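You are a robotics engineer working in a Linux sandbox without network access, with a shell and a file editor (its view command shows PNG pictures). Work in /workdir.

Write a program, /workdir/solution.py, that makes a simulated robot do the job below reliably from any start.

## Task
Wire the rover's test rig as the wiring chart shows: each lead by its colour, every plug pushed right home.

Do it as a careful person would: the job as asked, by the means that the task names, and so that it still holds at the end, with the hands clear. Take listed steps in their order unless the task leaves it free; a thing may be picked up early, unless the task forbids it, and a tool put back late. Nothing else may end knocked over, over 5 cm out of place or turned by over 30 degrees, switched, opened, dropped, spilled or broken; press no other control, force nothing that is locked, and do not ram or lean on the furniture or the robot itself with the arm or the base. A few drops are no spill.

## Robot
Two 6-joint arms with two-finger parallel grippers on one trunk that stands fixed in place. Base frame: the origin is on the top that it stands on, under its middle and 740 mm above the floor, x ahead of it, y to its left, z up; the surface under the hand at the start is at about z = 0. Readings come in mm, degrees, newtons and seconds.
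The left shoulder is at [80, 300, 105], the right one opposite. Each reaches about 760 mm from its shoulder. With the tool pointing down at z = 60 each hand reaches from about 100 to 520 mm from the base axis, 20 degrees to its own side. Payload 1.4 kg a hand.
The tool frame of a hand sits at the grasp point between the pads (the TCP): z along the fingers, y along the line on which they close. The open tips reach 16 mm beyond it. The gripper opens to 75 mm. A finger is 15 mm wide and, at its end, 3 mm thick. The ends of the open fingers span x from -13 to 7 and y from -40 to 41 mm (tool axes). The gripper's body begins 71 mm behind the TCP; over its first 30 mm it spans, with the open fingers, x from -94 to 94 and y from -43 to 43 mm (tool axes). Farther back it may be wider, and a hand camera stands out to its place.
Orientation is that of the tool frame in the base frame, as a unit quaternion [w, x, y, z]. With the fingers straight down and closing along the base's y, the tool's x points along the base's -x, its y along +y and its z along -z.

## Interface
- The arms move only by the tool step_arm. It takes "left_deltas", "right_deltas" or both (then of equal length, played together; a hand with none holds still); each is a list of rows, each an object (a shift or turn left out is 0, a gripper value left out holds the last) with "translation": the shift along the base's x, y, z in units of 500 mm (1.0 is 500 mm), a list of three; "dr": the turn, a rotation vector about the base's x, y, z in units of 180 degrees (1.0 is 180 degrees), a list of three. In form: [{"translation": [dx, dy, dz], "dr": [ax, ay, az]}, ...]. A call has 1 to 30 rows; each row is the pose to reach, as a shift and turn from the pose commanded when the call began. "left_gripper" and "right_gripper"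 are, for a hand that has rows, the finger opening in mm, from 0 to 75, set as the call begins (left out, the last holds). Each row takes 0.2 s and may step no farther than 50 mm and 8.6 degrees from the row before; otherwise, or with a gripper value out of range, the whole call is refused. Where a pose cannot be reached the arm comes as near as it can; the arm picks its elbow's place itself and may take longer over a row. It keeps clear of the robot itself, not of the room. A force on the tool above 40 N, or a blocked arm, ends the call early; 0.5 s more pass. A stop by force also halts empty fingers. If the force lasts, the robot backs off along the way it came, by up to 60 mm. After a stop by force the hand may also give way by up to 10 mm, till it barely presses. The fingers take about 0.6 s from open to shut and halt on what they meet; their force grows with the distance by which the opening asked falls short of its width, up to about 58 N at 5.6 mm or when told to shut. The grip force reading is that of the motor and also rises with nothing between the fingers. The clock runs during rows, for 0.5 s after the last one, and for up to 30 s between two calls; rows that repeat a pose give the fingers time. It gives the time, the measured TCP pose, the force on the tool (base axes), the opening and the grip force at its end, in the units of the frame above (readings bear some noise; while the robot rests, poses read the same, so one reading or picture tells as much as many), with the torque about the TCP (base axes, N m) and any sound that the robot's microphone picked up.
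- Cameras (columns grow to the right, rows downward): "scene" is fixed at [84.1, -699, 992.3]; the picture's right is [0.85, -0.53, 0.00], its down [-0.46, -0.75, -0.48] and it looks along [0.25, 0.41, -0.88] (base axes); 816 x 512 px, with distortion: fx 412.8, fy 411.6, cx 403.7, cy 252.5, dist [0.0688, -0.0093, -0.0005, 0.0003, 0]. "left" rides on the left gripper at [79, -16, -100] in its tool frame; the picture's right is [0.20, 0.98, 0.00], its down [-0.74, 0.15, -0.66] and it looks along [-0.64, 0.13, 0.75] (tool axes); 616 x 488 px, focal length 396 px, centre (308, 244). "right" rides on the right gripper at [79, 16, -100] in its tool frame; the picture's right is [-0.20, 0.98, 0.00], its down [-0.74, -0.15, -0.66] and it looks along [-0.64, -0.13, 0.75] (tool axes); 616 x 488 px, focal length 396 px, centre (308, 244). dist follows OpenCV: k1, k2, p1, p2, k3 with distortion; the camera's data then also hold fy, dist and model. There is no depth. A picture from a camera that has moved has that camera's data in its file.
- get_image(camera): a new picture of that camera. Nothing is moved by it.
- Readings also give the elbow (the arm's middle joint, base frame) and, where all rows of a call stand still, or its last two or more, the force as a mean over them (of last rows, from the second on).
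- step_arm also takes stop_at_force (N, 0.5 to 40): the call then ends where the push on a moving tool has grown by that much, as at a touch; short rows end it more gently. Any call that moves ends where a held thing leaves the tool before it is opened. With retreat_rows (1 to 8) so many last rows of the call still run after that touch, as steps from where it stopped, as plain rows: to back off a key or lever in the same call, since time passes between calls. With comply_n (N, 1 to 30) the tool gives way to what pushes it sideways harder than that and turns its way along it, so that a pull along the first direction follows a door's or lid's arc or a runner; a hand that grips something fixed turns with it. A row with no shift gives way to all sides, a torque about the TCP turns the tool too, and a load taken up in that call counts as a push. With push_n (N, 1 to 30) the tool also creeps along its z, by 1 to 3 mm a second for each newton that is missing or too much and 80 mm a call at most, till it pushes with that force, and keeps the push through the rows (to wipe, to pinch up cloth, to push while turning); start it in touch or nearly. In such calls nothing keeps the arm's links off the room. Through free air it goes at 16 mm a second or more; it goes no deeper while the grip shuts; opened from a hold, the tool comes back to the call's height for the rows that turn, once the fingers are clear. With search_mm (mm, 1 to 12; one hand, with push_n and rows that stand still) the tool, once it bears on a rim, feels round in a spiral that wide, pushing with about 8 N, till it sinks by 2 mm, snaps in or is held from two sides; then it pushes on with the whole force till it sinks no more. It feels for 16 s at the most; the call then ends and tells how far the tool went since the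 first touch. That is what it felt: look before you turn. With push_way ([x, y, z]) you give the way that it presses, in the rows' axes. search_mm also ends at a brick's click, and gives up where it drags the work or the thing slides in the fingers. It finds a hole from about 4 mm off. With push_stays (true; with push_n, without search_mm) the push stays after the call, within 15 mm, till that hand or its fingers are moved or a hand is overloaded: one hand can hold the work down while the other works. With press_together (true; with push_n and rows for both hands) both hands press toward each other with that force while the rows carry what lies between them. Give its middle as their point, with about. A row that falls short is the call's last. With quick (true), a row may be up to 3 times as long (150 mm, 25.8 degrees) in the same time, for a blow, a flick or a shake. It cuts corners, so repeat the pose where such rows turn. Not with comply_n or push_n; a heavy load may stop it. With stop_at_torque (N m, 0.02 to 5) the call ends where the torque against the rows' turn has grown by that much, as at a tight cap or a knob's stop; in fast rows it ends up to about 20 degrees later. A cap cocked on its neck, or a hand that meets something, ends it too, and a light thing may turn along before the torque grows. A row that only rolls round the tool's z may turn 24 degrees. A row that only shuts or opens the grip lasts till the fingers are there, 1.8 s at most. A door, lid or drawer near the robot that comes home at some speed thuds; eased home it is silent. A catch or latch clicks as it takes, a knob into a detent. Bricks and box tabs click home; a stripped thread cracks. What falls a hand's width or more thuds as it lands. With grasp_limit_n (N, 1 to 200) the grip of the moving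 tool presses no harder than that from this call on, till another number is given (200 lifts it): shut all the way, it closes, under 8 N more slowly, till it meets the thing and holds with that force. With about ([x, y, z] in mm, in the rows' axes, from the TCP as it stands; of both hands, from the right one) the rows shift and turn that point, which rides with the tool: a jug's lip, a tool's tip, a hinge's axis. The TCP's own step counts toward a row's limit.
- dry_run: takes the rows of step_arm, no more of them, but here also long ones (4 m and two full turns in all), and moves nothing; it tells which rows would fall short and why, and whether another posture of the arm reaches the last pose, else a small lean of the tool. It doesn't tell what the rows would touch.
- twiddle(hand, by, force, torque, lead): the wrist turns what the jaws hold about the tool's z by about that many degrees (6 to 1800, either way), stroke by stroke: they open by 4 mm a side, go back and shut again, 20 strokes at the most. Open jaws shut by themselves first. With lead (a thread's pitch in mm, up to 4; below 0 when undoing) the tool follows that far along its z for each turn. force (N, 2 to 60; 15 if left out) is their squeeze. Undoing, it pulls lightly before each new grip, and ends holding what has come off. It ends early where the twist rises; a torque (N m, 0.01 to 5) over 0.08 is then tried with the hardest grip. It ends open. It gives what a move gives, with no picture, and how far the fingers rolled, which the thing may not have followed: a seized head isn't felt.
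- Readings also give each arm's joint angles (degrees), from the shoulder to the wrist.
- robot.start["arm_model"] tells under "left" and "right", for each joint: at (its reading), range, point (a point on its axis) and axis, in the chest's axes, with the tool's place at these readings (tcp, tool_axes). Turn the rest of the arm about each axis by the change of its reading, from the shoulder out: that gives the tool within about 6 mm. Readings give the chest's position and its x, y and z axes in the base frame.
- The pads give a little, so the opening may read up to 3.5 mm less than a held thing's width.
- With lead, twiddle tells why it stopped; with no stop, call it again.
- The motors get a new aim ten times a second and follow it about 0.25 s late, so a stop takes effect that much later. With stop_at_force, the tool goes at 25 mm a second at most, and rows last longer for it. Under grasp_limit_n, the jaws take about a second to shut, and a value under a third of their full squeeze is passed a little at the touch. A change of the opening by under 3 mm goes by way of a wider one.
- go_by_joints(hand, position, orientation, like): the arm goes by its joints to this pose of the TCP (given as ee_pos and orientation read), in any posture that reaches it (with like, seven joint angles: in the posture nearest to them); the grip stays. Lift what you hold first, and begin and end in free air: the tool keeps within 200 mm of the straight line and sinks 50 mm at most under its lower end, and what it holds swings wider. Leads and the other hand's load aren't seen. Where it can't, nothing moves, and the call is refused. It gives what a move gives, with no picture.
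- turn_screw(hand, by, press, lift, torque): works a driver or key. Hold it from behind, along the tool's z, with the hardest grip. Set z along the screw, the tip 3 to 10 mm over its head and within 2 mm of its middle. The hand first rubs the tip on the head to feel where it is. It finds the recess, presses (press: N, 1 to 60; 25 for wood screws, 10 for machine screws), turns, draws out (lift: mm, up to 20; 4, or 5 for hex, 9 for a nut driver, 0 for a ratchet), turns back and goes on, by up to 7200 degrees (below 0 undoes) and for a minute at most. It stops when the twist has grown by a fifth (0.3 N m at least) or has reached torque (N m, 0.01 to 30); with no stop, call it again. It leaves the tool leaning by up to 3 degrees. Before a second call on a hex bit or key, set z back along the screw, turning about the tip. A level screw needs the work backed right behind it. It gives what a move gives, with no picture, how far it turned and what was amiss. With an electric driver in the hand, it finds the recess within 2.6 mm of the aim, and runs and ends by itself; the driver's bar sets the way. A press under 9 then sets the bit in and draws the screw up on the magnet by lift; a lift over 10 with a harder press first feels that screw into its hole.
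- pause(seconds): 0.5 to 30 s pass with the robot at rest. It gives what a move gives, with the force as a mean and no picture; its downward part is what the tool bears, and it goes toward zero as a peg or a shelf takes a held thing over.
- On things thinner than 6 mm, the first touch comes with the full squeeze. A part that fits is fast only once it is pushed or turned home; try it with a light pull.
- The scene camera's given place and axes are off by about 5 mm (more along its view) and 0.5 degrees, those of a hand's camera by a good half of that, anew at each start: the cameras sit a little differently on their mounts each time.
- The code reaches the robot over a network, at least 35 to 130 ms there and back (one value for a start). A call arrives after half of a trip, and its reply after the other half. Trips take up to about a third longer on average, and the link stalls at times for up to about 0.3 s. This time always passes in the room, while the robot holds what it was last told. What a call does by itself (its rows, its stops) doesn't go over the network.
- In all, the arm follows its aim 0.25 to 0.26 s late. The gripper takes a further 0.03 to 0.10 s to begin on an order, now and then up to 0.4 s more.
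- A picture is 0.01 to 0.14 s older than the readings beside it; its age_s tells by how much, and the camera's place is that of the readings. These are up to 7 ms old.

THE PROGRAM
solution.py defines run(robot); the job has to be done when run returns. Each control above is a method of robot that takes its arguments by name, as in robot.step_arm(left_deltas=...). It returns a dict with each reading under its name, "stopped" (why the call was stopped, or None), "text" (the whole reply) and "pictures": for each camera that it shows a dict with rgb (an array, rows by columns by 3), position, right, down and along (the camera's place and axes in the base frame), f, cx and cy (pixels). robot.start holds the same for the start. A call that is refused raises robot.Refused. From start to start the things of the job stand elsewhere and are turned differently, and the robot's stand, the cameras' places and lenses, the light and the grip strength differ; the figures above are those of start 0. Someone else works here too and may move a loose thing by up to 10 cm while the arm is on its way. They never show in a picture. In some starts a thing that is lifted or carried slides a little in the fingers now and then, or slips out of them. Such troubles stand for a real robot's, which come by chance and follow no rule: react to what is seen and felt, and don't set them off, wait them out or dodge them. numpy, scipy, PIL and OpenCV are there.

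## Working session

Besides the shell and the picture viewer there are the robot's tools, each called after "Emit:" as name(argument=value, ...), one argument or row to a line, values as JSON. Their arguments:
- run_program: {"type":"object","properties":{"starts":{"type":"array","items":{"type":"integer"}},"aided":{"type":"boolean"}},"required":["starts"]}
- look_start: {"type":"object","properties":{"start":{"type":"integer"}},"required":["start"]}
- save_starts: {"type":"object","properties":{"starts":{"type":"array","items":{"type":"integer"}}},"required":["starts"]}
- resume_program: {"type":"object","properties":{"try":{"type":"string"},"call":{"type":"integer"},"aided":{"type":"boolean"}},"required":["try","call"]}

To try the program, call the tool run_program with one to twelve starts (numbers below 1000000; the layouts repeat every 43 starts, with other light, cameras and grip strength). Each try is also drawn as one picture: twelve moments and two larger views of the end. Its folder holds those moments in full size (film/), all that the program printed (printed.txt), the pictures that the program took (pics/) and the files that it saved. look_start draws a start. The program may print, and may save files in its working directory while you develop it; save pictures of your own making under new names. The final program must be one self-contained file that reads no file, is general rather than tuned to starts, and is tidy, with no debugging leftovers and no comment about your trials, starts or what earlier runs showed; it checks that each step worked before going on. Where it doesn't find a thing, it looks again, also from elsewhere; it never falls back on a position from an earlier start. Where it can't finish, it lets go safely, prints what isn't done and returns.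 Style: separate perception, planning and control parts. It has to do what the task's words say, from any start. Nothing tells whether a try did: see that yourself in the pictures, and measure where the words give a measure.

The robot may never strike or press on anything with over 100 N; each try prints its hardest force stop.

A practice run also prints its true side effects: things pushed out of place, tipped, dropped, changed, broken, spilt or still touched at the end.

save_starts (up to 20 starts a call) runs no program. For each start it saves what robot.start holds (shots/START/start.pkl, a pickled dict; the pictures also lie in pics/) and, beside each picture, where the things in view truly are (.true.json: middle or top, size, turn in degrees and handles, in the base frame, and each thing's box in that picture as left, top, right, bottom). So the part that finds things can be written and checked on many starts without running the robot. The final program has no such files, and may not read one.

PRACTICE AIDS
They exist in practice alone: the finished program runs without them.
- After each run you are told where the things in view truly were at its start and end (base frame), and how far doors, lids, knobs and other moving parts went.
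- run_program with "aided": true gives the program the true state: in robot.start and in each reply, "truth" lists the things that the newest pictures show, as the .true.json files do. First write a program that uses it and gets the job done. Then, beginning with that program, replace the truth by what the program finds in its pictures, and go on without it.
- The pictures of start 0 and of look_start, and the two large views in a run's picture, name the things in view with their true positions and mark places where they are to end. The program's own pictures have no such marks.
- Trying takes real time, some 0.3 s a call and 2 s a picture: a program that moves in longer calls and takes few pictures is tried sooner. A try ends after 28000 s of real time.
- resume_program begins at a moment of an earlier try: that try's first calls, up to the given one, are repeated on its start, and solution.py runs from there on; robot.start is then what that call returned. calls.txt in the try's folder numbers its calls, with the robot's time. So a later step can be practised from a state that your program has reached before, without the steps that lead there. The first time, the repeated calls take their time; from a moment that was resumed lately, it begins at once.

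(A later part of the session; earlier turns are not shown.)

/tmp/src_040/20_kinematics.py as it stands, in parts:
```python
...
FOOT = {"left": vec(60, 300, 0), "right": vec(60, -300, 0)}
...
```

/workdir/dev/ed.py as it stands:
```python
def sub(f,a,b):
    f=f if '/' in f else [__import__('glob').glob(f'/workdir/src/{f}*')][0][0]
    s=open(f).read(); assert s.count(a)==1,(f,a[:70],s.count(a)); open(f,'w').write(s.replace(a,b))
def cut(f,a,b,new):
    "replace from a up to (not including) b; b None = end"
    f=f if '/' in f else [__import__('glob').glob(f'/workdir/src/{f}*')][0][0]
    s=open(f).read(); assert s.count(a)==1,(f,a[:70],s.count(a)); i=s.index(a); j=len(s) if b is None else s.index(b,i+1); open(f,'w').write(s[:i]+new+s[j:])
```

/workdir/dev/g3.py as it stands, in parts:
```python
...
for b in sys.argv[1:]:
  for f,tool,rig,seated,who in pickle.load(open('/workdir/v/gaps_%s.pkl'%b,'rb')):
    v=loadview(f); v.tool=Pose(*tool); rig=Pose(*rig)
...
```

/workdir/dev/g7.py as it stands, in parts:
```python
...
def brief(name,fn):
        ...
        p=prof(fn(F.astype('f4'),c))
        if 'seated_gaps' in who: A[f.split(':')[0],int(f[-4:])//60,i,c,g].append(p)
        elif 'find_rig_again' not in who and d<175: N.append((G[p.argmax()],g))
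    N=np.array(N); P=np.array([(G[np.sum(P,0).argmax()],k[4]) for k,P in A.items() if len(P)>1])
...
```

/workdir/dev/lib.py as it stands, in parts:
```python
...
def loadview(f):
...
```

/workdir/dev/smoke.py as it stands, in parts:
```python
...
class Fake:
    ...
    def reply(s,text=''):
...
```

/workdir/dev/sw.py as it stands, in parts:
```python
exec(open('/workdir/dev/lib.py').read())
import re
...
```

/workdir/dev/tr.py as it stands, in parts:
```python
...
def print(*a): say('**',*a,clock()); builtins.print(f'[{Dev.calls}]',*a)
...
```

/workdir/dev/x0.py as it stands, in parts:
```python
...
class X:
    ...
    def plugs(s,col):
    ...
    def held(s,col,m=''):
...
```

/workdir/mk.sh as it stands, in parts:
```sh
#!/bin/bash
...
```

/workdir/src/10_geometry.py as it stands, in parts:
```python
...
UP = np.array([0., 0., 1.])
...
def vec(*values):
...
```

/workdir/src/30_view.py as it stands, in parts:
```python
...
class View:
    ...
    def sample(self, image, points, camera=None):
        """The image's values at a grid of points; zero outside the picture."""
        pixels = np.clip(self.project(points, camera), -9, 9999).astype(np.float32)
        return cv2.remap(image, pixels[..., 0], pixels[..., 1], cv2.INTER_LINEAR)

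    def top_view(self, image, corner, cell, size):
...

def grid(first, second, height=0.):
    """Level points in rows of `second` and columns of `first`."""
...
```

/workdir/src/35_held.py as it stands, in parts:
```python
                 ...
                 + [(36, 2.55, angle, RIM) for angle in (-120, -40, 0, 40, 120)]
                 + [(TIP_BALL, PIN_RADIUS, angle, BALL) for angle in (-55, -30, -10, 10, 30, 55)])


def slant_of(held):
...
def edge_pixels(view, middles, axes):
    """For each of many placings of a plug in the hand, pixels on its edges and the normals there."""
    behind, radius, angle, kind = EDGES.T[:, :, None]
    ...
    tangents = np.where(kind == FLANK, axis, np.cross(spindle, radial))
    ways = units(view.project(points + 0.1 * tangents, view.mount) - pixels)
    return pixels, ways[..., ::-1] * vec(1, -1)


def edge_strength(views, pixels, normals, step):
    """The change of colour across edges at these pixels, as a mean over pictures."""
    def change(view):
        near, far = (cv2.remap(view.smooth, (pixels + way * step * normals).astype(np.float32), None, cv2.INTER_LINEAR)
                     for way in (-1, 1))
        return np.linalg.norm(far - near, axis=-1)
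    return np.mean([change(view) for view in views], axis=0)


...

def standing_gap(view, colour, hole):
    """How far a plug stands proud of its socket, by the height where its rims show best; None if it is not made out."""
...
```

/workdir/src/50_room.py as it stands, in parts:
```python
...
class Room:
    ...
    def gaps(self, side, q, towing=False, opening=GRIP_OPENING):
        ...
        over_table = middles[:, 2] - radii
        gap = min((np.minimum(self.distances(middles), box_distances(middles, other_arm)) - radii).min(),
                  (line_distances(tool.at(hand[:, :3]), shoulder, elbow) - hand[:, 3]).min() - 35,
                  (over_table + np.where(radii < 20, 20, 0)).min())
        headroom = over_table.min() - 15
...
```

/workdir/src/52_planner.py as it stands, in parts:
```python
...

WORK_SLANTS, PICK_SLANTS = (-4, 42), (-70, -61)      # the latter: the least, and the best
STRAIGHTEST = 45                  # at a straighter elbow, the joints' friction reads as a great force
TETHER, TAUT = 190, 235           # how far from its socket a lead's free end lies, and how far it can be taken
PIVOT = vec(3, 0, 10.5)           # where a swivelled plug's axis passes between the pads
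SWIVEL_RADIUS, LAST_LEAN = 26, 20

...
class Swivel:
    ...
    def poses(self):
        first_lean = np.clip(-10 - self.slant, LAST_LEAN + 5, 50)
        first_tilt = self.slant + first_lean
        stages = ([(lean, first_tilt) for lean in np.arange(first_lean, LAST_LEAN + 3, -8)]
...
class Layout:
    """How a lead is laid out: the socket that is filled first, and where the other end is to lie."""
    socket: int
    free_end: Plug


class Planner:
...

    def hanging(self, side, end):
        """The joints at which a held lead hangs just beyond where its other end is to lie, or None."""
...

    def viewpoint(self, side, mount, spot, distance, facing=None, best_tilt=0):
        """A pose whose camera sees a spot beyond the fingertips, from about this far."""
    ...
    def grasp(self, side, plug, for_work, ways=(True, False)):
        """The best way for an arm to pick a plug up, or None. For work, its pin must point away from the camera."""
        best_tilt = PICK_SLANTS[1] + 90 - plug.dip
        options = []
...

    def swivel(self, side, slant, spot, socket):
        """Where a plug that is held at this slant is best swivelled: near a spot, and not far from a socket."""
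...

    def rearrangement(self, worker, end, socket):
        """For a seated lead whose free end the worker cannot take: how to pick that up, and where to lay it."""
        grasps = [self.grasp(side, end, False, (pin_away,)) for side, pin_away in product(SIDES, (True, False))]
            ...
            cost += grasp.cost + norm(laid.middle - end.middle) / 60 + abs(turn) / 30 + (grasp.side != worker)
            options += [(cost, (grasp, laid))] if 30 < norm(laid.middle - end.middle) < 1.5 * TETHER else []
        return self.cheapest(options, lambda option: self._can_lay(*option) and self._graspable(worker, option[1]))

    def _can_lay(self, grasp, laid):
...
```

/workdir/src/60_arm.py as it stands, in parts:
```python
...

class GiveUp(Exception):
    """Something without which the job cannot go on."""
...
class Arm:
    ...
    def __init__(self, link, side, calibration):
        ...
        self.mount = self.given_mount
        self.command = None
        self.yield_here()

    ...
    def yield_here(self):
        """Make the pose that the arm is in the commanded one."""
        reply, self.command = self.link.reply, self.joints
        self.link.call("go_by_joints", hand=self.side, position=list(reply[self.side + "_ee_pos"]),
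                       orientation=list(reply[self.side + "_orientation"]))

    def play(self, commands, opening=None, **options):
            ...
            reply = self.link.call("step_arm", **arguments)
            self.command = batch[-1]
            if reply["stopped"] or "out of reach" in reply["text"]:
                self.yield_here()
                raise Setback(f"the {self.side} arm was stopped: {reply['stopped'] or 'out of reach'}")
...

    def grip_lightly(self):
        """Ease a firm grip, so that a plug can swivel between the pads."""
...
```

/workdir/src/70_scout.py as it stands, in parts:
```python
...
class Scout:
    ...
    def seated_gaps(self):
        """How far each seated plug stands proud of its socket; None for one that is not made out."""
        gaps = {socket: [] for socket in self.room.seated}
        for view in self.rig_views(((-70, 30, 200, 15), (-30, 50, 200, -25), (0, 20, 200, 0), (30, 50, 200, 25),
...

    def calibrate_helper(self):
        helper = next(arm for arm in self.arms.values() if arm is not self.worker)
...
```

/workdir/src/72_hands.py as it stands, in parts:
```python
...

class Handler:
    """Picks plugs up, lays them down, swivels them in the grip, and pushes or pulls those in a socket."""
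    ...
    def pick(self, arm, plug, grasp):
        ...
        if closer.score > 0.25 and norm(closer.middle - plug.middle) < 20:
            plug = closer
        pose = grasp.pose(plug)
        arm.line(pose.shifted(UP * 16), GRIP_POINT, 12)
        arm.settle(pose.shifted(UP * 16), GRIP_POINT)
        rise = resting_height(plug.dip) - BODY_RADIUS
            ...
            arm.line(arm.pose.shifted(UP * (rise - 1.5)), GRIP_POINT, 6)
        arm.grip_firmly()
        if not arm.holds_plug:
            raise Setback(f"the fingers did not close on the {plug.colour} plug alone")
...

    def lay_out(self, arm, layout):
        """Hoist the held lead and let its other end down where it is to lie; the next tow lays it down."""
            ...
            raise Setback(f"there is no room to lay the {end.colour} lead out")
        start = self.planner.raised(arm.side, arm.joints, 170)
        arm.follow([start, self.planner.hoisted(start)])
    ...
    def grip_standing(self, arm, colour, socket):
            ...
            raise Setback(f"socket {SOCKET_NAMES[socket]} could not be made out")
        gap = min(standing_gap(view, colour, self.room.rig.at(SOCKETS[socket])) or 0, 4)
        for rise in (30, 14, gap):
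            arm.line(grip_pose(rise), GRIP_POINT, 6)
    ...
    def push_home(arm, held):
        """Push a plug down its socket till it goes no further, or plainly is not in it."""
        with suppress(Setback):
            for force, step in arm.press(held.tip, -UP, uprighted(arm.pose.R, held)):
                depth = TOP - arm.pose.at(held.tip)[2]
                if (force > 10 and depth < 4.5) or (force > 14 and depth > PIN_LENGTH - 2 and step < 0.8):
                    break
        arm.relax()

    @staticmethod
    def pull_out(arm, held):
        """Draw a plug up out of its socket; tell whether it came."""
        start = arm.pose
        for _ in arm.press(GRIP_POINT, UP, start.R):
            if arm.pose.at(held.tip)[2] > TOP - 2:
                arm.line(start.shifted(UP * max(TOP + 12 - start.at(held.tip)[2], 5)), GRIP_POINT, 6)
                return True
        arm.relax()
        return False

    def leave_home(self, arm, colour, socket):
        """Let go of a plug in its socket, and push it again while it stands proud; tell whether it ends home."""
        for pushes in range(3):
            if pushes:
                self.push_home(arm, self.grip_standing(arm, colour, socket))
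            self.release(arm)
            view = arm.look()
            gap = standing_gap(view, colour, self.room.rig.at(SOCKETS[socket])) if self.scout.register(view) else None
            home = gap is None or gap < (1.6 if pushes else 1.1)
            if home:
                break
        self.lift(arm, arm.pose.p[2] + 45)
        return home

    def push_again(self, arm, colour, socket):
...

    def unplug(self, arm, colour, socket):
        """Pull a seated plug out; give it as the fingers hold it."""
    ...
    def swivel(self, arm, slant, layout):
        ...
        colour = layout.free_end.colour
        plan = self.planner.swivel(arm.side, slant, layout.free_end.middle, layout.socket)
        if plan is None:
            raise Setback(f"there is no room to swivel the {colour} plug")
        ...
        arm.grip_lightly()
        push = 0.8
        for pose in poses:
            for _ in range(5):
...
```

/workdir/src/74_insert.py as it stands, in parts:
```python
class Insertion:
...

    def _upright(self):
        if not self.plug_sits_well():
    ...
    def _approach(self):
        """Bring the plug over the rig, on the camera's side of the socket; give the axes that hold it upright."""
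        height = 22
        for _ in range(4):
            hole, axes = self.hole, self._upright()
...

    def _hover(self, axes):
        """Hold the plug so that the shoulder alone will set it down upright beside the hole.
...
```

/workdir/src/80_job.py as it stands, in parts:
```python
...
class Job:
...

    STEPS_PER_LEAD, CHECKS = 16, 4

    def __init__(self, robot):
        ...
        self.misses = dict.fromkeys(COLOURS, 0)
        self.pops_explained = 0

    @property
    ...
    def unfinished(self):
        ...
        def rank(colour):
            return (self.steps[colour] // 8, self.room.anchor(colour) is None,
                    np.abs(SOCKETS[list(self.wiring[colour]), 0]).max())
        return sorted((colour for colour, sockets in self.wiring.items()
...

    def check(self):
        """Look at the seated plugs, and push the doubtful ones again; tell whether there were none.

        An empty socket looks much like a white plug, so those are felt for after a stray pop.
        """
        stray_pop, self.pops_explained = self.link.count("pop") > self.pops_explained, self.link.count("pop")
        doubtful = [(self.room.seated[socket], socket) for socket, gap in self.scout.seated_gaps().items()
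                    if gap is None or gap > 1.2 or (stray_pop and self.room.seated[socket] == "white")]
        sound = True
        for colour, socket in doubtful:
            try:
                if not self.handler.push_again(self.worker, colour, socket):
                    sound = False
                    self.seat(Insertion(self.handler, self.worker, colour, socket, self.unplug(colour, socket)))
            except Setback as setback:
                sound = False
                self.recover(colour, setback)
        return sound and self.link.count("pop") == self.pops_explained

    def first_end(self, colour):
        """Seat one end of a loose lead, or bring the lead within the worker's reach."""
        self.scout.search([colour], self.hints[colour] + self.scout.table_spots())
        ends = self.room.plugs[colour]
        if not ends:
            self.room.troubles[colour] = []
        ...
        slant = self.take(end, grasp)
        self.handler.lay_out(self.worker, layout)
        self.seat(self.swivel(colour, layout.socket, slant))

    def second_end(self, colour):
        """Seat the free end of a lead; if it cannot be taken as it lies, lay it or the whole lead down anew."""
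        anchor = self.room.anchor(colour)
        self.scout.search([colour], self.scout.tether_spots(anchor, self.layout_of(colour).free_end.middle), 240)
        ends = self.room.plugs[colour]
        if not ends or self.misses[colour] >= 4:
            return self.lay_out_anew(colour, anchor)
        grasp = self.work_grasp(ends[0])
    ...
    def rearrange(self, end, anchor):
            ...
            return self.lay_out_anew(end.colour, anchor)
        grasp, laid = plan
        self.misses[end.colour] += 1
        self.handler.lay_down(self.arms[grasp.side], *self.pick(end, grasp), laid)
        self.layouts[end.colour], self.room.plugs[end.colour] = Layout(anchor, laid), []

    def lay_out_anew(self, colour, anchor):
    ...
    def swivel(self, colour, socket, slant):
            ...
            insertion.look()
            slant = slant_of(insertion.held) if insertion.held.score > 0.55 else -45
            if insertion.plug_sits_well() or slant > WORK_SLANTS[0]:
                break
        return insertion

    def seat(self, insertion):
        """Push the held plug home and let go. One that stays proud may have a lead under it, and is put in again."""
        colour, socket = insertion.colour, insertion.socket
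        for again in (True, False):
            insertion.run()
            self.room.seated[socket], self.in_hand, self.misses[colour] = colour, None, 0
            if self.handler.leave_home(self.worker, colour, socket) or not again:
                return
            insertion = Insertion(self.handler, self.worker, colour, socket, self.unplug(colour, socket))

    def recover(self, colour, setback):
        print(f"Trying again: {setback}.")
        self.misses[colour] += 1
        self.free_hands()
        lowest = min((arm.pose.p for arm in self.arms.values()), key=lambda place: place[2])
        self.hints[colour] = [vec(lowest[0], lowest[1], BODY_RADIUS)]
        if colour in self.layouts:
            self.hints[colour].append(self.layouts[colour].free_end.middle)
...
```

```bash
cd /workdir && cat > /tmp/e44.py <<'E'
exec(open('/workdir/dev/ed.py').read())
# ---- perception
sub('35','''    """For each of many placings of a plug in the hand, pixels on its edges and the normals there."""''','''    """For each of many placings of a plug in the hand, pixels on its edges and the outward normals there."""''')
sub('35','''    ways = units(view.project(points + 0.1 * tangents, view.mount) - pixels)
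    return pixels, ways[..., ::-1] * vec(1, -1)
''','''    normals = units(view.project(points + 0.1 * tangents, view.mount) - pixels)[..., ::-1] * vec(1, -1)
    outward = (normals * (pixels - view.project(centres, view.mount))).sum(axis=-1, keepdims=True) > 0
    return pixels, np.where(outward, normals, -normals)
''')
sub('35','''    def change(view):
        near, far = (cv2.remap(view.smooth, (pixels + way * step * normals).astype(np.float32), None, cv2.INTER_LINEAR)
                     for way in (-1, 1))
        return np.linalg.norm(far - near, axis=-1)
    return np.mean([change(view) for view in views], axis=0)
''','''    return np.mean([np.linalg.norm(read(view.smooth, pixels + step * normals)
                                   - read(view.smooth, pixels - step * normals), axis=-1) for view in views], axis=0)
''')
cut('35','def standing_gap',None,'''def gap_evidence(view, colour, hole):
    """How well a picture shows a plug that stands proud of its socket by each of the GAPS.

    Edges count twice where they are of the plug's own colour, and no other lead lies before them.
    """
    places = np.array(list(product((-0.5, 0, 0.5), GAPS)))
    middles = hole + np.outer(places[:, 0], view.tool.R[:, 1]) + np.outer(places[:, 1] + GRIP_SPOT, UP)
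    pixels, normals = edge_pixels(view, view.tool.local(middles), np.tile(-view.tool.R[2], (len(places), 1)))

    def at(image, outward=0.):
        return read(image, pixels + outward * normals)

    others = np.max([colour_map(view, other) for other in COLOURS if other not in (colour, "white")], axis=0)
    own = at(1 - others if colour == "white" else colour_map(view, colour), -2) * (1 - at(others, 2))
    blend = view.light @ np.float32(BLENDS[colour])
    outline = own * np.tanh(2 * np.maximum(at(blend, -1) - at(blend, 1), 0))
    crease = own * ramp(np.linalg.norm(at(view.light, -0.8) - at(view.light, 0.8), axis=-1), 0.05, 0.35)
    plain = 0.7 * ramp(edge_strength([view], pixels, normals, 0.8), 5, 40)
    behind, _, angle, kind = EDGES.T
    front, rear = behind == FRONT_RIM, (behind > FRONT_RIM) & (kind == RIM)
    parts = ((outline + plain, front), (crease, rear & (np.abs(angle) < 90)), (outline, rear & (np.abs(angle) > 90)),
             (outline / 2 + plain, behind > FRONT_RIM))
    scores = sum((seen * at(view.clear))[:, edges].mean(axis=1) for seen, edges in parts)
    return scores.reshape(-1, len(GAPS)).max(axis=0)


def standing_gap(evidence):
    """How far a plug stands proud of its socket, by the evidence of some pictures; None if it is not made out."""
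    shown = [scores for scores in evidence if scores.max() > 1.5]
    return float(GAPS[np.argmax(np.sum(shown, axis=0))]) if shown else None
''')
sub('35','''(-55, -30, -10, 10, 30, 55)])
''','''(-55, -30, -10, 10, 30, 55)])
GAPS = np.arange(-1.5, 7, 0.25)
''')
sub('30','''        pixels = np.clip(self.project(points, camera), -9, 9999).astype(np.float32)
        return cv2.remap(image, pixels[..., 0], pixels[..., 1], cv2.INTER_LINEAR)
''','''        return read(image, np.clip(self.project(points, camera), -9, 9999))
''')
sub('30','''def grid(first''','''def read(image, pixels):
    """An image's values at a grid of pixels."""
    return cv2.remap(image, pixels.astype(np.float32), None, cv2.INTER_LINEAR)


def grid(first''')
cut('70','''        gaps = {socket: [] for''','''    def calibrate_helper''','''        evidence = {socket: [] for socket in self.room.seated}
        for view in self.rig_views(((-70, 30, 200, 15), (-30, 50, 200, -25), (0, 20, 200, 0), (30, 50, 200, 25),
                                    (70, 30, 200, -15)), 20):
            for socket, colour in self.room.seated.items():
                evidence[socket].append(gap_evidence(view, colour, self.room.rig.at(SOCKETS[socket])))
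        return {socket: standing_gap(seen) for socket, seen in evidence.items()}

    def gap_seen(self, arm, socket):
        """How far a plug stands proud, as the camera sees it from where it is; None if it is not made out."""
        view = arm.look()
        if not self.register(view):
            return None
        return standing_gap([gap_evidence(view, self.room.seated[socket], self.room.rig.at(SOCKETS[socket]))])

''')
E
python3 /tmp/e44.py && cat > dev/g2.py <<'E'
exec(open('/workdir/dev/lib.py').read())
import collections
A=collections.defaultdict(list); N=collections.defaultdict(list)
for b in sys.argv[1:]:
  for f,tool,rig,seated,who in pickle.load(open('/workdir/v/gaps_%s.pkl'%b,'rb')):
    v=loadview(f); v.tool=Pose(*tool); rig=Pose(*rig); n=f[15:].replace('_start','/').replace('/views/',':')[:-4]
    for i in range(10):
        hole=rig.at(SOCKETS[i]); ok=v.sample(v.clear,hole+np.outer([0,10,20,30],UP)[None]).min()>.5
        if i in seated:
            c,g=seated[i]
            if 'seated_gaps' in who: A[n[:-5],int(n[-4:])//60,i,c,g].append(gap_evidence(v,c,hole))
            elif ok and norm(hole-v.camera.p)<175: e=gap_evidence(v,c,hole); N[c].append((e.max(),GAPS[e.argmax()],g))
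        elif ok and 'find_rig_again' in who or ok and i%3==0:
            for c in COLOURS: N['no '+c].append((gap_evidence(v,c,hole).max(),0,0))
for k,L in sorted(N.items()):
    L=np.array(L); print(k,len(L),'peak',np.percentile(L[:,0],[0,5,50,95,99,100]),'false',((L[:,1]>1.2)&(L[:,2]<.5)&(L[:,0]>1.5)).sum(),'missed',((L[:,1]<1.2)&(L[:,2]>2.5)).sum(),'of',(L[:,2]>2.5).sum())
P=[(standing_gap(e),k) for k,e in A.items() if len(e)>1]
print('None',[k for g,k in P if g is None]); P=np.array([(g,k[4]) for g,k in P if g is not None])
print(np.sort(P[P[:,1]<.5,0])[-8:],np.sort(P[(P[:,1]>.5)&(P[:,1]<2.5),0]),np.sort(P[P[:,1]>2.5,0]))
E
OMP_NUM_THREADS=1 python3 dev/g2.py 042 043
```

```text
blue 29 peak [1.94 2.08 2.6  3.18 3.3  3.32] false 0 missed 0 of 0
green 163 peak [1.23 2.01 2.52 3.18 3.32 3.37] false 1 missed 0 of 0
no blue 861 peak [0.16 0.26 0.39 0.83 0.97 1.26] false 0 missed 0 of 0
no green 861 peak [0.16 0.26 0.39 1.07 1.41 1.68] false 0 missed 0 of 0
no red 861 peak [0.16 0.26 0.38 0.76 0.95 1.51] false 0 missed 0 of 0
no white 861 peak [0.66 0.92 1.31 2.19 2.63 3.5 ] false 0 missed 0 of 0
no yellow 861 peak [0.16 0.26 0.39 0.69 1.05 1.62] false 0 missed 0 of 0
red 41 peak [1.74 2.65 3.12 3.54 3.75 3.83] false 3 missed 0 of 0
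white 97 peak [1.39 1.79 2.82 3.7  4.08 4.2 ] false 12 missed 2 of 16
yellow 155 peak [2.02 2.22 2.72 3.2  3.39 3.46] false 10 missed 1 of 83
None []
[0.5  0.5  0.5  0.75 0.75 0.75 0.75 1.25] [0.5  0.5  0.75 0.75 1.25 1.25] [2.75 2.75 2.75 3.   3.5  3.75 3.75]
```

```bash
cd /workdir && cat > /tmp/e44b.py <<'E'
exec(open('/workdir/dev/ed.py').read())
# ---- room
sub('50','''        gap = min((np.minimum(self.distances(middles), box_distances(middles, other_arm)) - radii).min(),
                  (line_distances(tool.at(hand[:, :3]), shoulder, elbow) - hand[:, 3]).min() - 35,
''','''        as_read = tool.at(hand[:, :3])
        own_body = np.minimum(line_distances(as_read, shoulder, elbow) - 35, self._post_distances(as_read) - 5)
        gap = min((np.minimum(self.distances(middles), box_distances(middles, other_arm)) - radii).min(),
                  (own_body - hand[:, 3]).min(),
''')
# ---- planner
sub('52','''WORK_SLANTS, PICK_SLANTS = (-4, 42), (-70, -61)''','''WORK_SLANTS, PICK_SLANTS = (-6, 42), (-70, -61)''')
sub('52','''TETHER, TAUT = 190, 235           # how far from its socket a lead's free end lies, and how far it can be taken
''','''TETHER, TAUT = 210, 235           # how far from its socket a lead's free end lies, and how far it can be taken
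SWIVEL_TETHER = 200               # how far from there it can be stood upright
HANG_HEIGHT, UPRIGHT_HANG_HEIGHT = 335, 255     # of a hand from which a lead just hangs clear of the table
''')
sub('52','SWIVEL_RADIUS, LAST_LEAN = 26, 20','SWIVEL_RADIUS, LAST_LEAN = 26, 12')
sub('52','''        first_lean = np.clip(-10 - self.slant, LAST_LEAN + 5, 50)
''','''        first_lean = max(np.clip(-10 - self.slant, LAST_LEAN + 10, 50), -17 - self.slant)
''')
sub('52','''    """How a lead is laid out: the socket that is filled first, and where the other end is to lie."""
    socket: int
    free_end: Plug
''','''    """How a lead is laid out: the socket that is filled first, how the other end is to lie, and where to let it down."""
    socket: int
    free_end: Plug
    landing: np.ndarray
''')
cut('52','    def hanging','    def viewpoint','''    def hanging(self, side, landing, height=HANG_HEIGHT):
        """The joints at which a held lead hangs over a spot, or as near it as the arm reaches; else None."""
        spots = [landing + unit(FOOT[side] - landing) * nearer for nearer in (0, 35, 70, 105)]
        tries = (self.joints(side, Pose(spot + height * UP, hand_axes(heading(spot - FOOT[side]), tilt)), 10)
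                 for spot in spots if self.room.is_open(spot) for tilt in (50, 62, 38, 75, 25))
        return next((q for q in tries if q is not None), None)

''')
sub('52','best_tilt = PICK_SLANTS[1] + 90 - plug.dip','best_tilt = PICK_SLANTS[1] + 90 - 0.6 * plug.dip')
cut('52','    def swivel(self','    def rearrangement','''    def swivel(self, side, slant, layout, tethered):
        """Where a plug that is held at this slant is best swivelled: near where its lead lies, and near its socket."""
        rig = self.room.rig
        faces = [(vec(u, HUB_FRONT, PLATE_TOP + 3), 90) for u in range(-72, 73, 18)]
        for way in (-1, 1):
            faces += [(vec(way * u, PLATE_FRONT, 0), 90) for u in (120, 135, 150)]
            faces += [(vec(way * u, BOX_FRONT, PLATE_TOP + 3), 90) for u in (128, 140)]
            faces += [(vec(way * PLATE_HALF, v, 0), 90 + 90 * way) for v in (-20, 10, 35)]
        options = []
        for (corner, facing), turn, tilt in product(faces, (0, -15, 15, -28, 28), (30, 34, 26, 21)):
            swivel = Swivel(rig.at(corner), heading(rig.R[:, 0]) + facing + turn, slant, tilt)
            span = norm((corner - SOCKETS[layout.socket])[:2])
            cost = (norm(swivel.corner - layout.free_end.middle) / 120 + max(0, span - 110) / 25
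                    + (turn / 16) ** 2 + abs(31 - tilt) / 8)
            options += [(cost, swivel)] if span < SWIVEL_TETHER or not tethered else []

        def allowed(swivel):
            poses = swivel.poses()
            return self.can(side, poses[-1], poses[0], poses[-7], poses[0].shifted(UP * 40),
                            poses[-1].shifted(UP * 25), opening=SOCKET_OPENING)
        return self.cheapest(options, allowed)

    def layout(self, side, colour, sockets):
        """The layout that leaves a lead's second plug easy to pick up, else any that can be made, else None."""
        def possible(layout):
            return self.hanging(side, layout.landing) is not None

        def handy(layout):
            return (possible(layout) and self._graspable(side, layout.free_end)
                    and self.swivel(side, PICK_SLANTS[0], layout, True) is not None)
        options = self._layouts(colour, sockets)
        return self.cheapest(options, handy, 0.6) or self.cheapest(options, possible, 2)

    def _layouts(self, colour, sockets):
        """The layouts with their costs. Beside the rig there is more room than before it.

        As the held plug is taken to the rig's front, the other one is drawn that way and turns.
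        """
        rig, room = self.room.rig, self.room
        seated = rig.at(SOCKETS[[socket for socket in room.seated if socket not in sockets]] * vec(1, 1, 0))
        options = []
        for socket, yaw in product(sockets, range(0, 360, 10)):
            anchor, drift = rig.at(SOCKETS[socket] * vec(1, 1, 0)), 12 * level(yaw) @ rig.R[:, 0]
            end = Plug(colour, anchor + level(yaw - drift) * TETHER + UP * BODY_RADIUS, level(yaw + 1.5 * drift))
            gap = room.distances(end.point([-40, 0, 50])).min()
            crossed = (line_distances(seated, anchor, end.middle) < 30).sum()
            from_feet = min(norm(end.middle - foot) for foot in FOOT.values())
            u, v, _ = rig.local(end.middle)
            cost = (max(0, 60 - gap) / 15 + max(0, 40 - room.crowding(colour, end.middle)) / 25 + crossed
                    + np.clip((PLATE_HALF + 70 - abs(u)) / 20, 0, 3.5) + abs(v - 10) / 100
                    + max(0, 240 - from_feet) / 25 + 2 * room.trouble(end, 70))
            options += [(cost, Layout(socket, end, anchor + level(yaw) * (TAUT + 40)))] if gap > 10 else []
        return options

''')
sub('52','''            options += [(cost, (grasp, laid))] if 30 < norm(laid.middle - end.middle) < 1.5 * TETHER else []
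        return self.cheapest(options, lambda option: self._can_lay(*option) and self._graspable(worker, option[1]))
''','''            if 30 < norm(laid.middle - end.middle) < 1.5 * TETHER:
                options.append((cost, (grasp, Layout(socket, laid, layout.landing))))
        return self.cheapest(options, lambda option: (
            self._can_lay(option[0], option[1].free_end) and self._graspable(worker, option[1].free_end)))
''')
sub('52','how to pick that up, and where to lay it."""','how to pick that up, and the new layout."""')
# ---- arm
sub('60','''            self.command = batch[-1]
            if reply["stopped"] or "out of reach" in reply["text"]:
''','''            self.command = self.joints if reply["stopped"] else batch[-1]
            if reply["stopped"] or "out of reach" in reply["text"]:
''')
sub('60','''        reply, self.command = self.link.reply, self.joints
        self.link.call("go_by_joints", hand=self.side, position=list(reply[self.side + "_ee_pos"]),
                       orientation=list(reply[self.side + "_orientation"]))
''','''        reply, here = self.link.reply, self.joints
        with suppress(Setback):
            self.link.call("go_by_joints", hand=self.side, position=list(reply[self.side + "_ee_pos"]),
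                           orientation=list(reply[self.side + "_orientation"]))
            self.command = here
''')
sub('60','        self.command = None\n','        self.command = self.joints\n')
sub('60','''    def grip_lightly(self):''','''    def grip_gently(self):
        """Close slowly on something that stands fast, and only then grip it firmly."""
        self.rest(8, 0, grasp_limit_n=6)
        self.grip_firmly()

    def grip_lightly(self):''')
sub('60','''class GiveUp(''','''class Snag(Setback):
    """The held lead has caught on the hand, and would drag the rig along."""


class GiveUp(''')
# ---- hands
sub('72','''            plug = closer
''','''            plug = closer
        if grasp.for_work and grasp.slant(plug) < PICK_SLANTS[0] + 3:
            grasp = self.planner.regrasp(grasp, plug) or grasp
''')
cut('72','    def lay_out(','''        start = self.planner.raised(arm.side, arm.joints, 170)''','''    def lay_out(self, arm, layout, height):
        """Hoist the held lead and let its other end down where it is to lie; the next tow lays it down."""
        end = layout.free_end
        over = self.planner.hanging(arm.side, layout.landing, height)
        if over is None:
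            raise Setback(f"there is no room to lay the {end.colour} lead out")
''')
sub('72','''        gap = min(standing_gap(view, colour, self.room.rig.at(SOCKETS[socket])) or 0, 4)
''','''        gap = np.clip(standing_gap([gap_evidence(view, colour, self.room.rig.at(SOCKETS[socket]))]) or 0, 0, 3)
''')
sub('72','''        arm.grip_firmly()
        if arm.opening < 9:''','''        arm.grip_gently()
        if arm.opening < 9:''')
cut('72','    def leave_home','    def unplug','''    def leave_home(self, arm, colour, socket):
        """Let go of a plug in its socket, and push it again if it stands proud; tell whether it then seems home."""
        self.release(arm)
        gap = self.scout.gap_seen(arm, socket) or 0
        if gap > LOOSE_GAP:
            self.push_again(arm, colour, socket)
            gap = self.scout.gap_seen(arm, socket) or 0
        return gap < BLOCKED_GAP

    def push_again(self, arm, colour, socket):
        self.push_home(arm, self.grip_standing(arm, colour, socket))
        self.release(arm)

''')
sub('72','''class Handler:''','''LOOSE_GAP, BLOCKED_GAP = 0.9, 1.9     # under a plug that needs another push, and under one that rests on a lead


class Handler:''')
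sub('72','''        plan = self.planner.swivel(arm.side, slant, layout.free_end.middle, layout.socket)
''','''        plan = self.planner.swivel(arm.side, slant, layout, layout.socket in self.room.seated)
''')
cut('72','''        push = 0.8
''',None,'''        with suppress(Setback):
            self._circle(arm, poses, ahead)
        arm.grip_firmly()
        self.check_grip(arm, colour)
        arm.line(arm.pose.shifted(-ahead * 6))
        self.lift(arm, 85)
        self.check_grip(arm, colour)

    @staticmethod
    def _circle(arm, poses, ahead):
        """Go through the poses of a swivel, pushing ahead just hard enough to keep up with them."""
        push = 0.8
        for pose in poses:
            for _ in range(5):
                arm.follow([arm.joints_for(pose)], load=arm.loading(PIVOT, ahead * push))
                behind = (pose.at(PIVOT) - arm.pose.at(PIVOT)) @ ahead
                push = np.clip(push + np.clip(0.15 * behind, -0.5, 0.5), 0.3, 3.5)
                if behind < 3:
                    break


''')
# ---- insertion
sub('74','''    def _upright(self):''','''    def sweep(self, yaw):
        """Draw the pin's tip over the rig past the socket, to shove aside a lead that lies there."""
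        axes, arm, tip = self._approach(), self.arm, self.held.tip
        way, aside = (self.scout.room.rig.R @ level(yaw + turn) for turn in (0, 90))
        over = Pose.placing(tip, self.hole - way * 9 + aside * 5 + UP * 9, axes)
        arm.line(over, tip, 8)
        arm.settle(over, tip, 1.5)
        self.rest = (arm.command + arm.joints) / 2
        if not self._lower(tip, self._read(tip)[2] - 14):
            arm.line(arm.pose.shifted(way * 32), tip, 3, load=arm.loading(tip, -UP * 2.5))
        arm.line(arm.pose.shifted(UP * 20), tip, 6)

    def _upright(self):''')
cut('74','''        height = 22
        for _ in range(4):''','''    def _hover''','''        height, chased = 22, False
        for _ in range(4):
            hole, axes = self.hole, self._upright()
            back = unit(axes[:, 0] * vec(1, 1, 0)) * (14 + height / 2)
            self.handler.tow(self.arm, self.colour, Pose.placing(self.held.tip, hole + UP * height + back, axes))
            registered = self.look()
            if registered and norm(self.hole - hole) < 10:
                return uprighted(axes, self.held)
            if registered and chased:
                raise Snag(f"the {self.colour} lead pulls the rig along")
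            height, chased = 22 if registered else 75, registered
        raise Setback(f"socket {SOCKET_NAMES[self.socket]} could not be made out")

''')
# ---- job
sub('80','STEPS_PER_LEAD, CHECKS = 16, 4','''STEPS_PER_LEAD, CHECKS = 16, 7
    SWEEPS = (90, -90, 30, -150, 150, -30)       # the ways in which a socket is swept, on the rig''')
sub('80','''        self.pops_explained = 0
''','''        self.sweeps = [0] * len(SOCKETS)
        self.pushed_again, self.pops_explained = set(), 0
''')
sub('80','''                    np.abs(SOCKETS[list(self.wiring[colour]), 0]).max())''','''                    abs(SOCKETS[max(self.wiring[colour]), 0]))''')
cut('80','    def check(self)','    def first_end','''    def check(self):
        """Look at the seated plugs and see to the doubtful ones; tell whether there were none.

        Each lead's first plug is pushed again, since the lead has tugged at it, and after a stray pop all are.
        """
        stray_pop, self.pops_explained = self.link.count("pop") > self.pops_explained, self.link.count("pop")
        sound = True
        for socket, gap in self.scout.seated_gaps().items():
            colour = self.room.seated[socket]
            doubtful = gap is None or gap > LOOSE_GAP or socket == self.room.anchor(colour)
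            try:
                if stray_pop or (doubtful and socket not in self.pushed_again):
                    sound = False
                    self.handler.push_again(self.worker, colour, socket)
                    self.pushed_again.add(socket)
                elif gap is not None and gap > BLOCKED_GAP:
                    self.reseat(colour, socket)
                    return False
            except Setback as setback:
                self.recover(colour, setback)
                return False
        return sound

''')
sub('80','''        self.handler.lay_out(self.worker, layout)
        self.seat(self.swivel''','''        self.handler.lay_out(self.worker, layout, HANG_HEIGHT)
        self.seat(self.swivel''')
sub('80','''        self.handler.lay_out(self.worker, layout)
        self.seat(Insertion''','''        self.handler.lay_out(self.worker, layout, UPRIGHT_HANG_HEIGHT)
        self.seat(Insertion''')
sub('80','''        if not ends or self.misses[colour] >= 4:
''','''        if not ends or self.misses[colour] >= 4 or not self.planner.swivel(self.worker.side, PICK_SLANTS[1], layout, True):
''')
sub('80','''        anchor = self.room.anchor(colour)
        self.scout.search([colour], self.scout.tether_spots(anchor, self.layout_of(colour).free_end.middle), 240)
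''','''        anchor, layout = self.room.anchor(colour), self.layout_of(colour)
        self.scout.search([colour], self.scout.tether_spots(anchor, layout.free_end.middle), 240)
''')
sub('80','''        grasp, laid = plan
        self.misses[end.colour] += 1
        self.handler.lay_down(self.arms[grasp.side], *self.pick(end, grasp), laid)
        self.layouts[end.colour], self.room.plugs[end.colour] = Layout(anchor, laid), []
''','''        grasp, layout = plan
        self.misses[end.colour] += 2
        self.handler.lay_down(self.arms[grasp.side], *self.pick(end, grasp), layout.free_end)
        self.layouts[end.colour], self.room.plugs[end.colour] = layout, []
''')
cut('80','''            slant = slant_of(insertion.held) if''','    def recover','''            slant = slant_of(insertion.held) if insertion.held.score > 0.55 else -45
            if insertion.plug_sits_well() or slant > WORK_SLANTS[0] or (slant > -45 and grip_spot(insertion.held) < 8):
                break
        return insertion

    def seat(self, insertion):
        """Push the held plug home and let go of it."""
        colour, socket = insertion.colour, insertion.socket
        insertion.run()
        self.room.seated[socket], self.in_hand, self.misses[colour] = colour, None, 0
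        self.pushed_again -= set(self.wiring[colour])
        if not self.handler.leave_home(self.worker, colour, socket) and self.sweeps[socket] < 2:
            self.reseat(colour, socket)

    def reseat(self, colour, socket):
        """Put a plug that rests on a lead in anew, after sweeping that aside, each time another way."""
        insertion = Insertion(self.handler, self.worker, colour, socket, self.unplug(colour, socket))
        self.sweeps[socket] += 1
        insertion.sweep(self.SWEEPS[(self.sweeps[socket] - 1) % len(self.SWEEPS)])
        self.seat(insertion)

''')
sub('80','''        self.misses[colour] += 1
        self.free_hands()''','''        self.misses[colour] += 1
        if isinstance(setback, Snag):
            self.in_hand = None
        self.free_hands()''')
E
python3 /tmp/e44b.py && ./mk.sh && python3 dev/lint.py; grep -n "leave_home\|push_again\|self.lift\|release(" src/*.py
```

```text
undefined set()
unused []
attrs {'default_rng', 'from_matrix', 'multivariate_normal', 'Refused', 'as_rotvec', 'as_matrix', 'from_quat'}
long [1024, 2223] 2362
src/72_hands.py:76:    def release(self, arm):
src/72_hands.py:83:        self.release(arm)
src/72_hands.py:84:        self.lift(arm, arm.pose.p[2] + 45)
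src/72_hands.py:161:    def leave_home(self, arm, colour, socket):
src/72_hands.py:163:        self.release(arm)
src/72_hands.py:166:            self.push_again(arm, colour, socket)
src/72_hands.py:170:    def push_again(self, arm, colour, socket):
src/72_hands.py:172:        self.release(arm)
src/72_hands.py:201:        self.lift(arm, 85)
src/80_job.py:83:                    self.handler.push_again(self.worker, colour, socket)
src/80_job.py:203:        if not self.handler.leave_home(self.worker, colour, socket) and self.sweeps[socket] < 2:
```

```bash
cd /workdir && ls src dev && wc -l src/*.py && cat src/00* src/10* src/20* 2>/dev/null | head -400
```

```text
dev:
arm0.py
b1.py
b2.py
b3.py
base.py
body.pkl
c1.py
c2.py
cal1.pkl
cal1.py
cal2.py
cap.py
db.py
dp.py
e1.py
e10.py
e11.py
e12.py
e13.py
e14.py
e15.py
e16.py
e17.py
e18.py
e19.py
e2.py
e20.py
e21.py
e22.py
e3.py
e4.py
e5.py
e6.py
e7.py
e8.py
e9.py
ed.py
ev.py
f1.py
f2.py
f3.py
f4.py
f5.py
g1.py
g2.py
g3.py
g4.py
g5.py
g6.py
g7.py
h1.py
h2.py
h3.py
hooks.py
k1.py
kin.py
kp.py
lib.py
lint.py
ly.py
m1.py
p1.py
pl.py
rect.py
rigmv.py
rigs.pkl
rigs.py
s1.py
s2.py
side.py
smoke.py
sw.py
t1.py
t2.pkl
t2.py
t3.py
t4.py
t5.py
t6.py
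t7.py
t8.py
tr.py
u1.py
u2.py
u3.py
u4.py
u5.py
u6.py
u7.py
u8.py
vis0.py
vo.py
vs.py
vw.py
vz.py
w1.py
w2.py
w3.py
w4.py
x0.py
x1.py
zs.py

src:
10_geometry.py
20_kinematics.py
30_view.py
32_rig.py
34_plugs.py
35_held.py
36_chart.py
50_room.py
52_planner.py
60_arm.py
70_scout.py
72_hands.py
74_insert.py
80_job.py
   130 src/10_geometry.py
    74 src/20_kinematics.py
   109 src/30_view.py
   186 src/32_rig.py
   156 src/34_plugs.py
   123 src/35_held.py
    57 src/36_chart.py
   135 src/50_room.py
   301 src/52_planner.py
   199 src/60_arm.py
   205 src/70_scout.py
   216 src/72_hands.py
   217 src/74_insert.py
   254 src/80_job.py
  2362 total
"""Wire the rover's test rig as its chart shows.

The arm nearest the rig picks a plug up where it lies, swivels it in a light grip against
the rig's edge until it points along the fingers, aims it with the hand camera and pushes it
home. The other arm only brings leads within reach. The soft arms are calibrated on the
rig's sockets and labels as the work goes on.

Lengths are in mm, angles in degrees, forces in N.
"""
from contextlib import suppress
from dataclasses import dataclass
from itertools import product

import cv2
import numpy as np
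from scipy.optimize import least_squares
from scipy.spatial.transform import Rotation

# ======================================================================================
# Geometry
# ======================================================================================

UP = np.array([0., 0., 1.])
ORIGIN = np.zeros(3)
FINGERS_DOWN = np.diag([-1., 1., -1.])


def vec(*values):
    return np.array(values, float)


def norm(v):
    return float(np.linalg.norm(v))


def unit(v):
    return np.asarray(v, float) / max(norm(v), 1e-9)


def units(vectors):
    return vectors / np.linalg.norm(vectors, axis=-1, keepdims=True)


def sin(angle):
    return np.sin(np.radians(angle))


def cos(angle):
    return np.cos(np.radians(angle))


def angle_of(y, x):
    return np.degrees(np.arctan2(y, x))


def wrap(angle):
    return (angle + 180) % 360 - 180


def heading(v):
    return float(angle_of(v[1], v[0]))


def level(yaw):
    """The level unit vector with this heading."""
    return vec(cos(yaw), sin(yaw), 0)


def rot_x(angle):
    c, s = cos(angle), sin(angle)
    return np.array([[1, 0, 0], [0, c, -s], [0, s, c]])


def rot_y(angle):
    c, s = cos(angle), sin(angle)
    return np.array([[c, 0, s], [0, 1, 0], [-s, 0, c]])


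def rot_z(angle):
    c, s = cos(angle), sin(angle)
    return np.array([[c, -s, 0], [s, c, 0], [0, 0, 1]])


def rot(turn):
    """The matrix of a rotation vector."""
    return cv2.Rodrigues(np.radians(np.asarray(turn, float)))[0]


def turn_of(matrix):
    """The rotation vector of a matrix."""
    return Rotation.from_matrix(matrix).as_rotvec(degrees=True)


def hand_axes(yaw, tilt):
    """Tool axes with the camera facing along yaw and the fingers tilted ahead from straight down."""
    return rot_z(yaw) @ rot_y(-tilt) @ FINGERS_DOWN


@dataclass
class Pose:
    """A frame: its origin and its axes as columns."""
    p: np.ndarray
    R: np.ndarray

    @classmethod
    def placing(cls, point, place, axes):
        """The pose with these axes that has its own `point` at `place`."""
        return cls(np.asarray(place, float) - axes @ point, axes)

    def __matmul__(self, other):
        return Pose(self.at(other.p), self.R @ other.R)

    def at(self, points):
        return np.asarray(points, float) @ self.R.T + self.p

    def local(self, points):
        return (np.asarray(points, float) - self.p) @ self.R

    def inverse(self):
        return Pose(self.local(ORIGIN), self.R.T)

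    def shifted(self, shift):
        return Pose(self.p + shift, self.R)

    def towards(self, other, share, about=ORIGIN):
        """A pose on the way to another, on which the point `about` goes straight."""
        axes = rot(turn_of(other.R @ self.R.T) * share) @ self.R
        return Pose.placing(about, self.at(about) * (1 - share) + other.at(about) * share, axes)


# ======================================================================================
# The robot's build
# ======================================================================================

SIDES = ("left", "right")
MIRROR = {"left": -1, "right": 1}
FOOT = {"left": vec(60, 300, 0), "right": vec(60, -300, 0)}
SHOULDER = vec(20, 0, 105)
UPPER_ARM = vec(0, 0, 264)
FOREARM = vec(245, 0, 60)
WRIST_DROP = 74
WRIST_TO_TCP = vec(44, 0, 166.3)
JOINT_MIN = vec(-148, -88, 2, -88, 2, -118)
JOINT_MAX = vec(173, 118, 175, 88, 178, 118)
STIFFNESS = vec(80, 80, 80, 10, 10, 10)          # N m per radian
FINGER_APEX = vec(5, 1.2, 15.3)                  # as the camera sees it; y from the pad's face
FINGER_HULL = np.array([[6, 0, 16], [6, 3, 16], [-8, 0, 16], [-8, 3, 16], [6, 8, -16], [6, 23, -50],
                        [6, 0, -72], [6, 24, -72], [-60, 0, -40], [-60, 18, -40]], float)


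def skeleton(side, q):
    """Shoulder, elbow, forearm's end and wrist, and the tool's pose, at these joint angles."""
    m = MIRROR[side]
    turret = rot_z(m * q[0])
    shoulder = FOOT[side] + turret @ SHOULDER
    elbow = shoulder + turret @ rot_y(q[1]) @ UPPER_ARM
    knuckle = elbow + turret @ rot_y(q[1] + q[2] - 90) @ FOREARM
    hang = turret @ rot_y(q[1] + q[2] + q[3] - 180)
    wrist = knuckle - WRIST_DROP * hang[:, 2]
    axes = hang @ rot_x(m * (90 - q[4])) @ rot_z(-m * q[5]) @ FINGERS_DOWN
    return np.array([shoulder, elbow, knuckle, wrist]), Pose(wrist + axes @ WRIST_TO_TCP, axes)


def forward(side, q):
    return skeleton(side, q)[1]


def inverse(side, pose):
    """The elbow-up joint angles for a tool pose, whatever their limits; None if it is too far."""
    m = MIRROR[side]
    wrist = pose.at(-WRIST_TO_TCP) - FOOT[side]
    azimuth = heading(wrist)
    axes = rot_z(-azimuth) @ pose.R
    lean = np.degrees(np.arcsin(np.clip(axes[1, 2], -1, 1)))
    pitch = angle_of(-axes[0, 2], -axes[2, 2])
    roll = heading((rot_x(-lean) @ rot_y(-pitch) @ axes @ FINGERS_DOWN)[:, 0])
    out = norm(wrist[:2]) + WRIST_DROP * sin(pitch) - SHOULDER[0]
    up = wrist[2] + WRIST_DROP * cos(pitch) - SHOULDER[2]
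    span, upper, fore = np.hypot(out, up), norm(UPPER_ARM), norm(FOREARM)
    if not 20 < span < upper + fore:
        return None
    line = angle_of(out, up)
    shoulder = line - np.degrees(np.arccos((upper ** 2 + span ** 2 - fore ** 2) / (2 * upper * span)))
    slope = line + np.degrees(np.arccos((fore ** 2 + span ** 2 - upper ** 2) / (2 * fore * span)))
    elbow = slope - angle_of(FOREARM[0], FOREARM[2]) + 90 - shoulder
    return vec(m * azimuth, shoulder, elbow, pitch - shoulder - elbow + 180, 90 - m * lean, -m * roll)


def jacobian(side, q, point):
    """How a point of the tool moves with each joint, in mm per degree."""
    here = forward(side, q).at(point)
    return np.array([(forward(side, q + step).at(point) - here) / 0.01 for step in np.eye(6) * 0.01]).T


def tool_reading(reply, side):
    w, x, y, z = reply[side + "_orientation"]
    return Pose(vec(*reply[side + "_ee_pos"]), Rotation.from_quat([x, y, z, w]).as_matrix())


def camera_reading(picture):
    axes = np.array([picture["right"], picture["down"], picture["along"]], float).T
    return Pose(vec(*picture["position"]), Rotation.from_matrix(axes).as_matrix())
```

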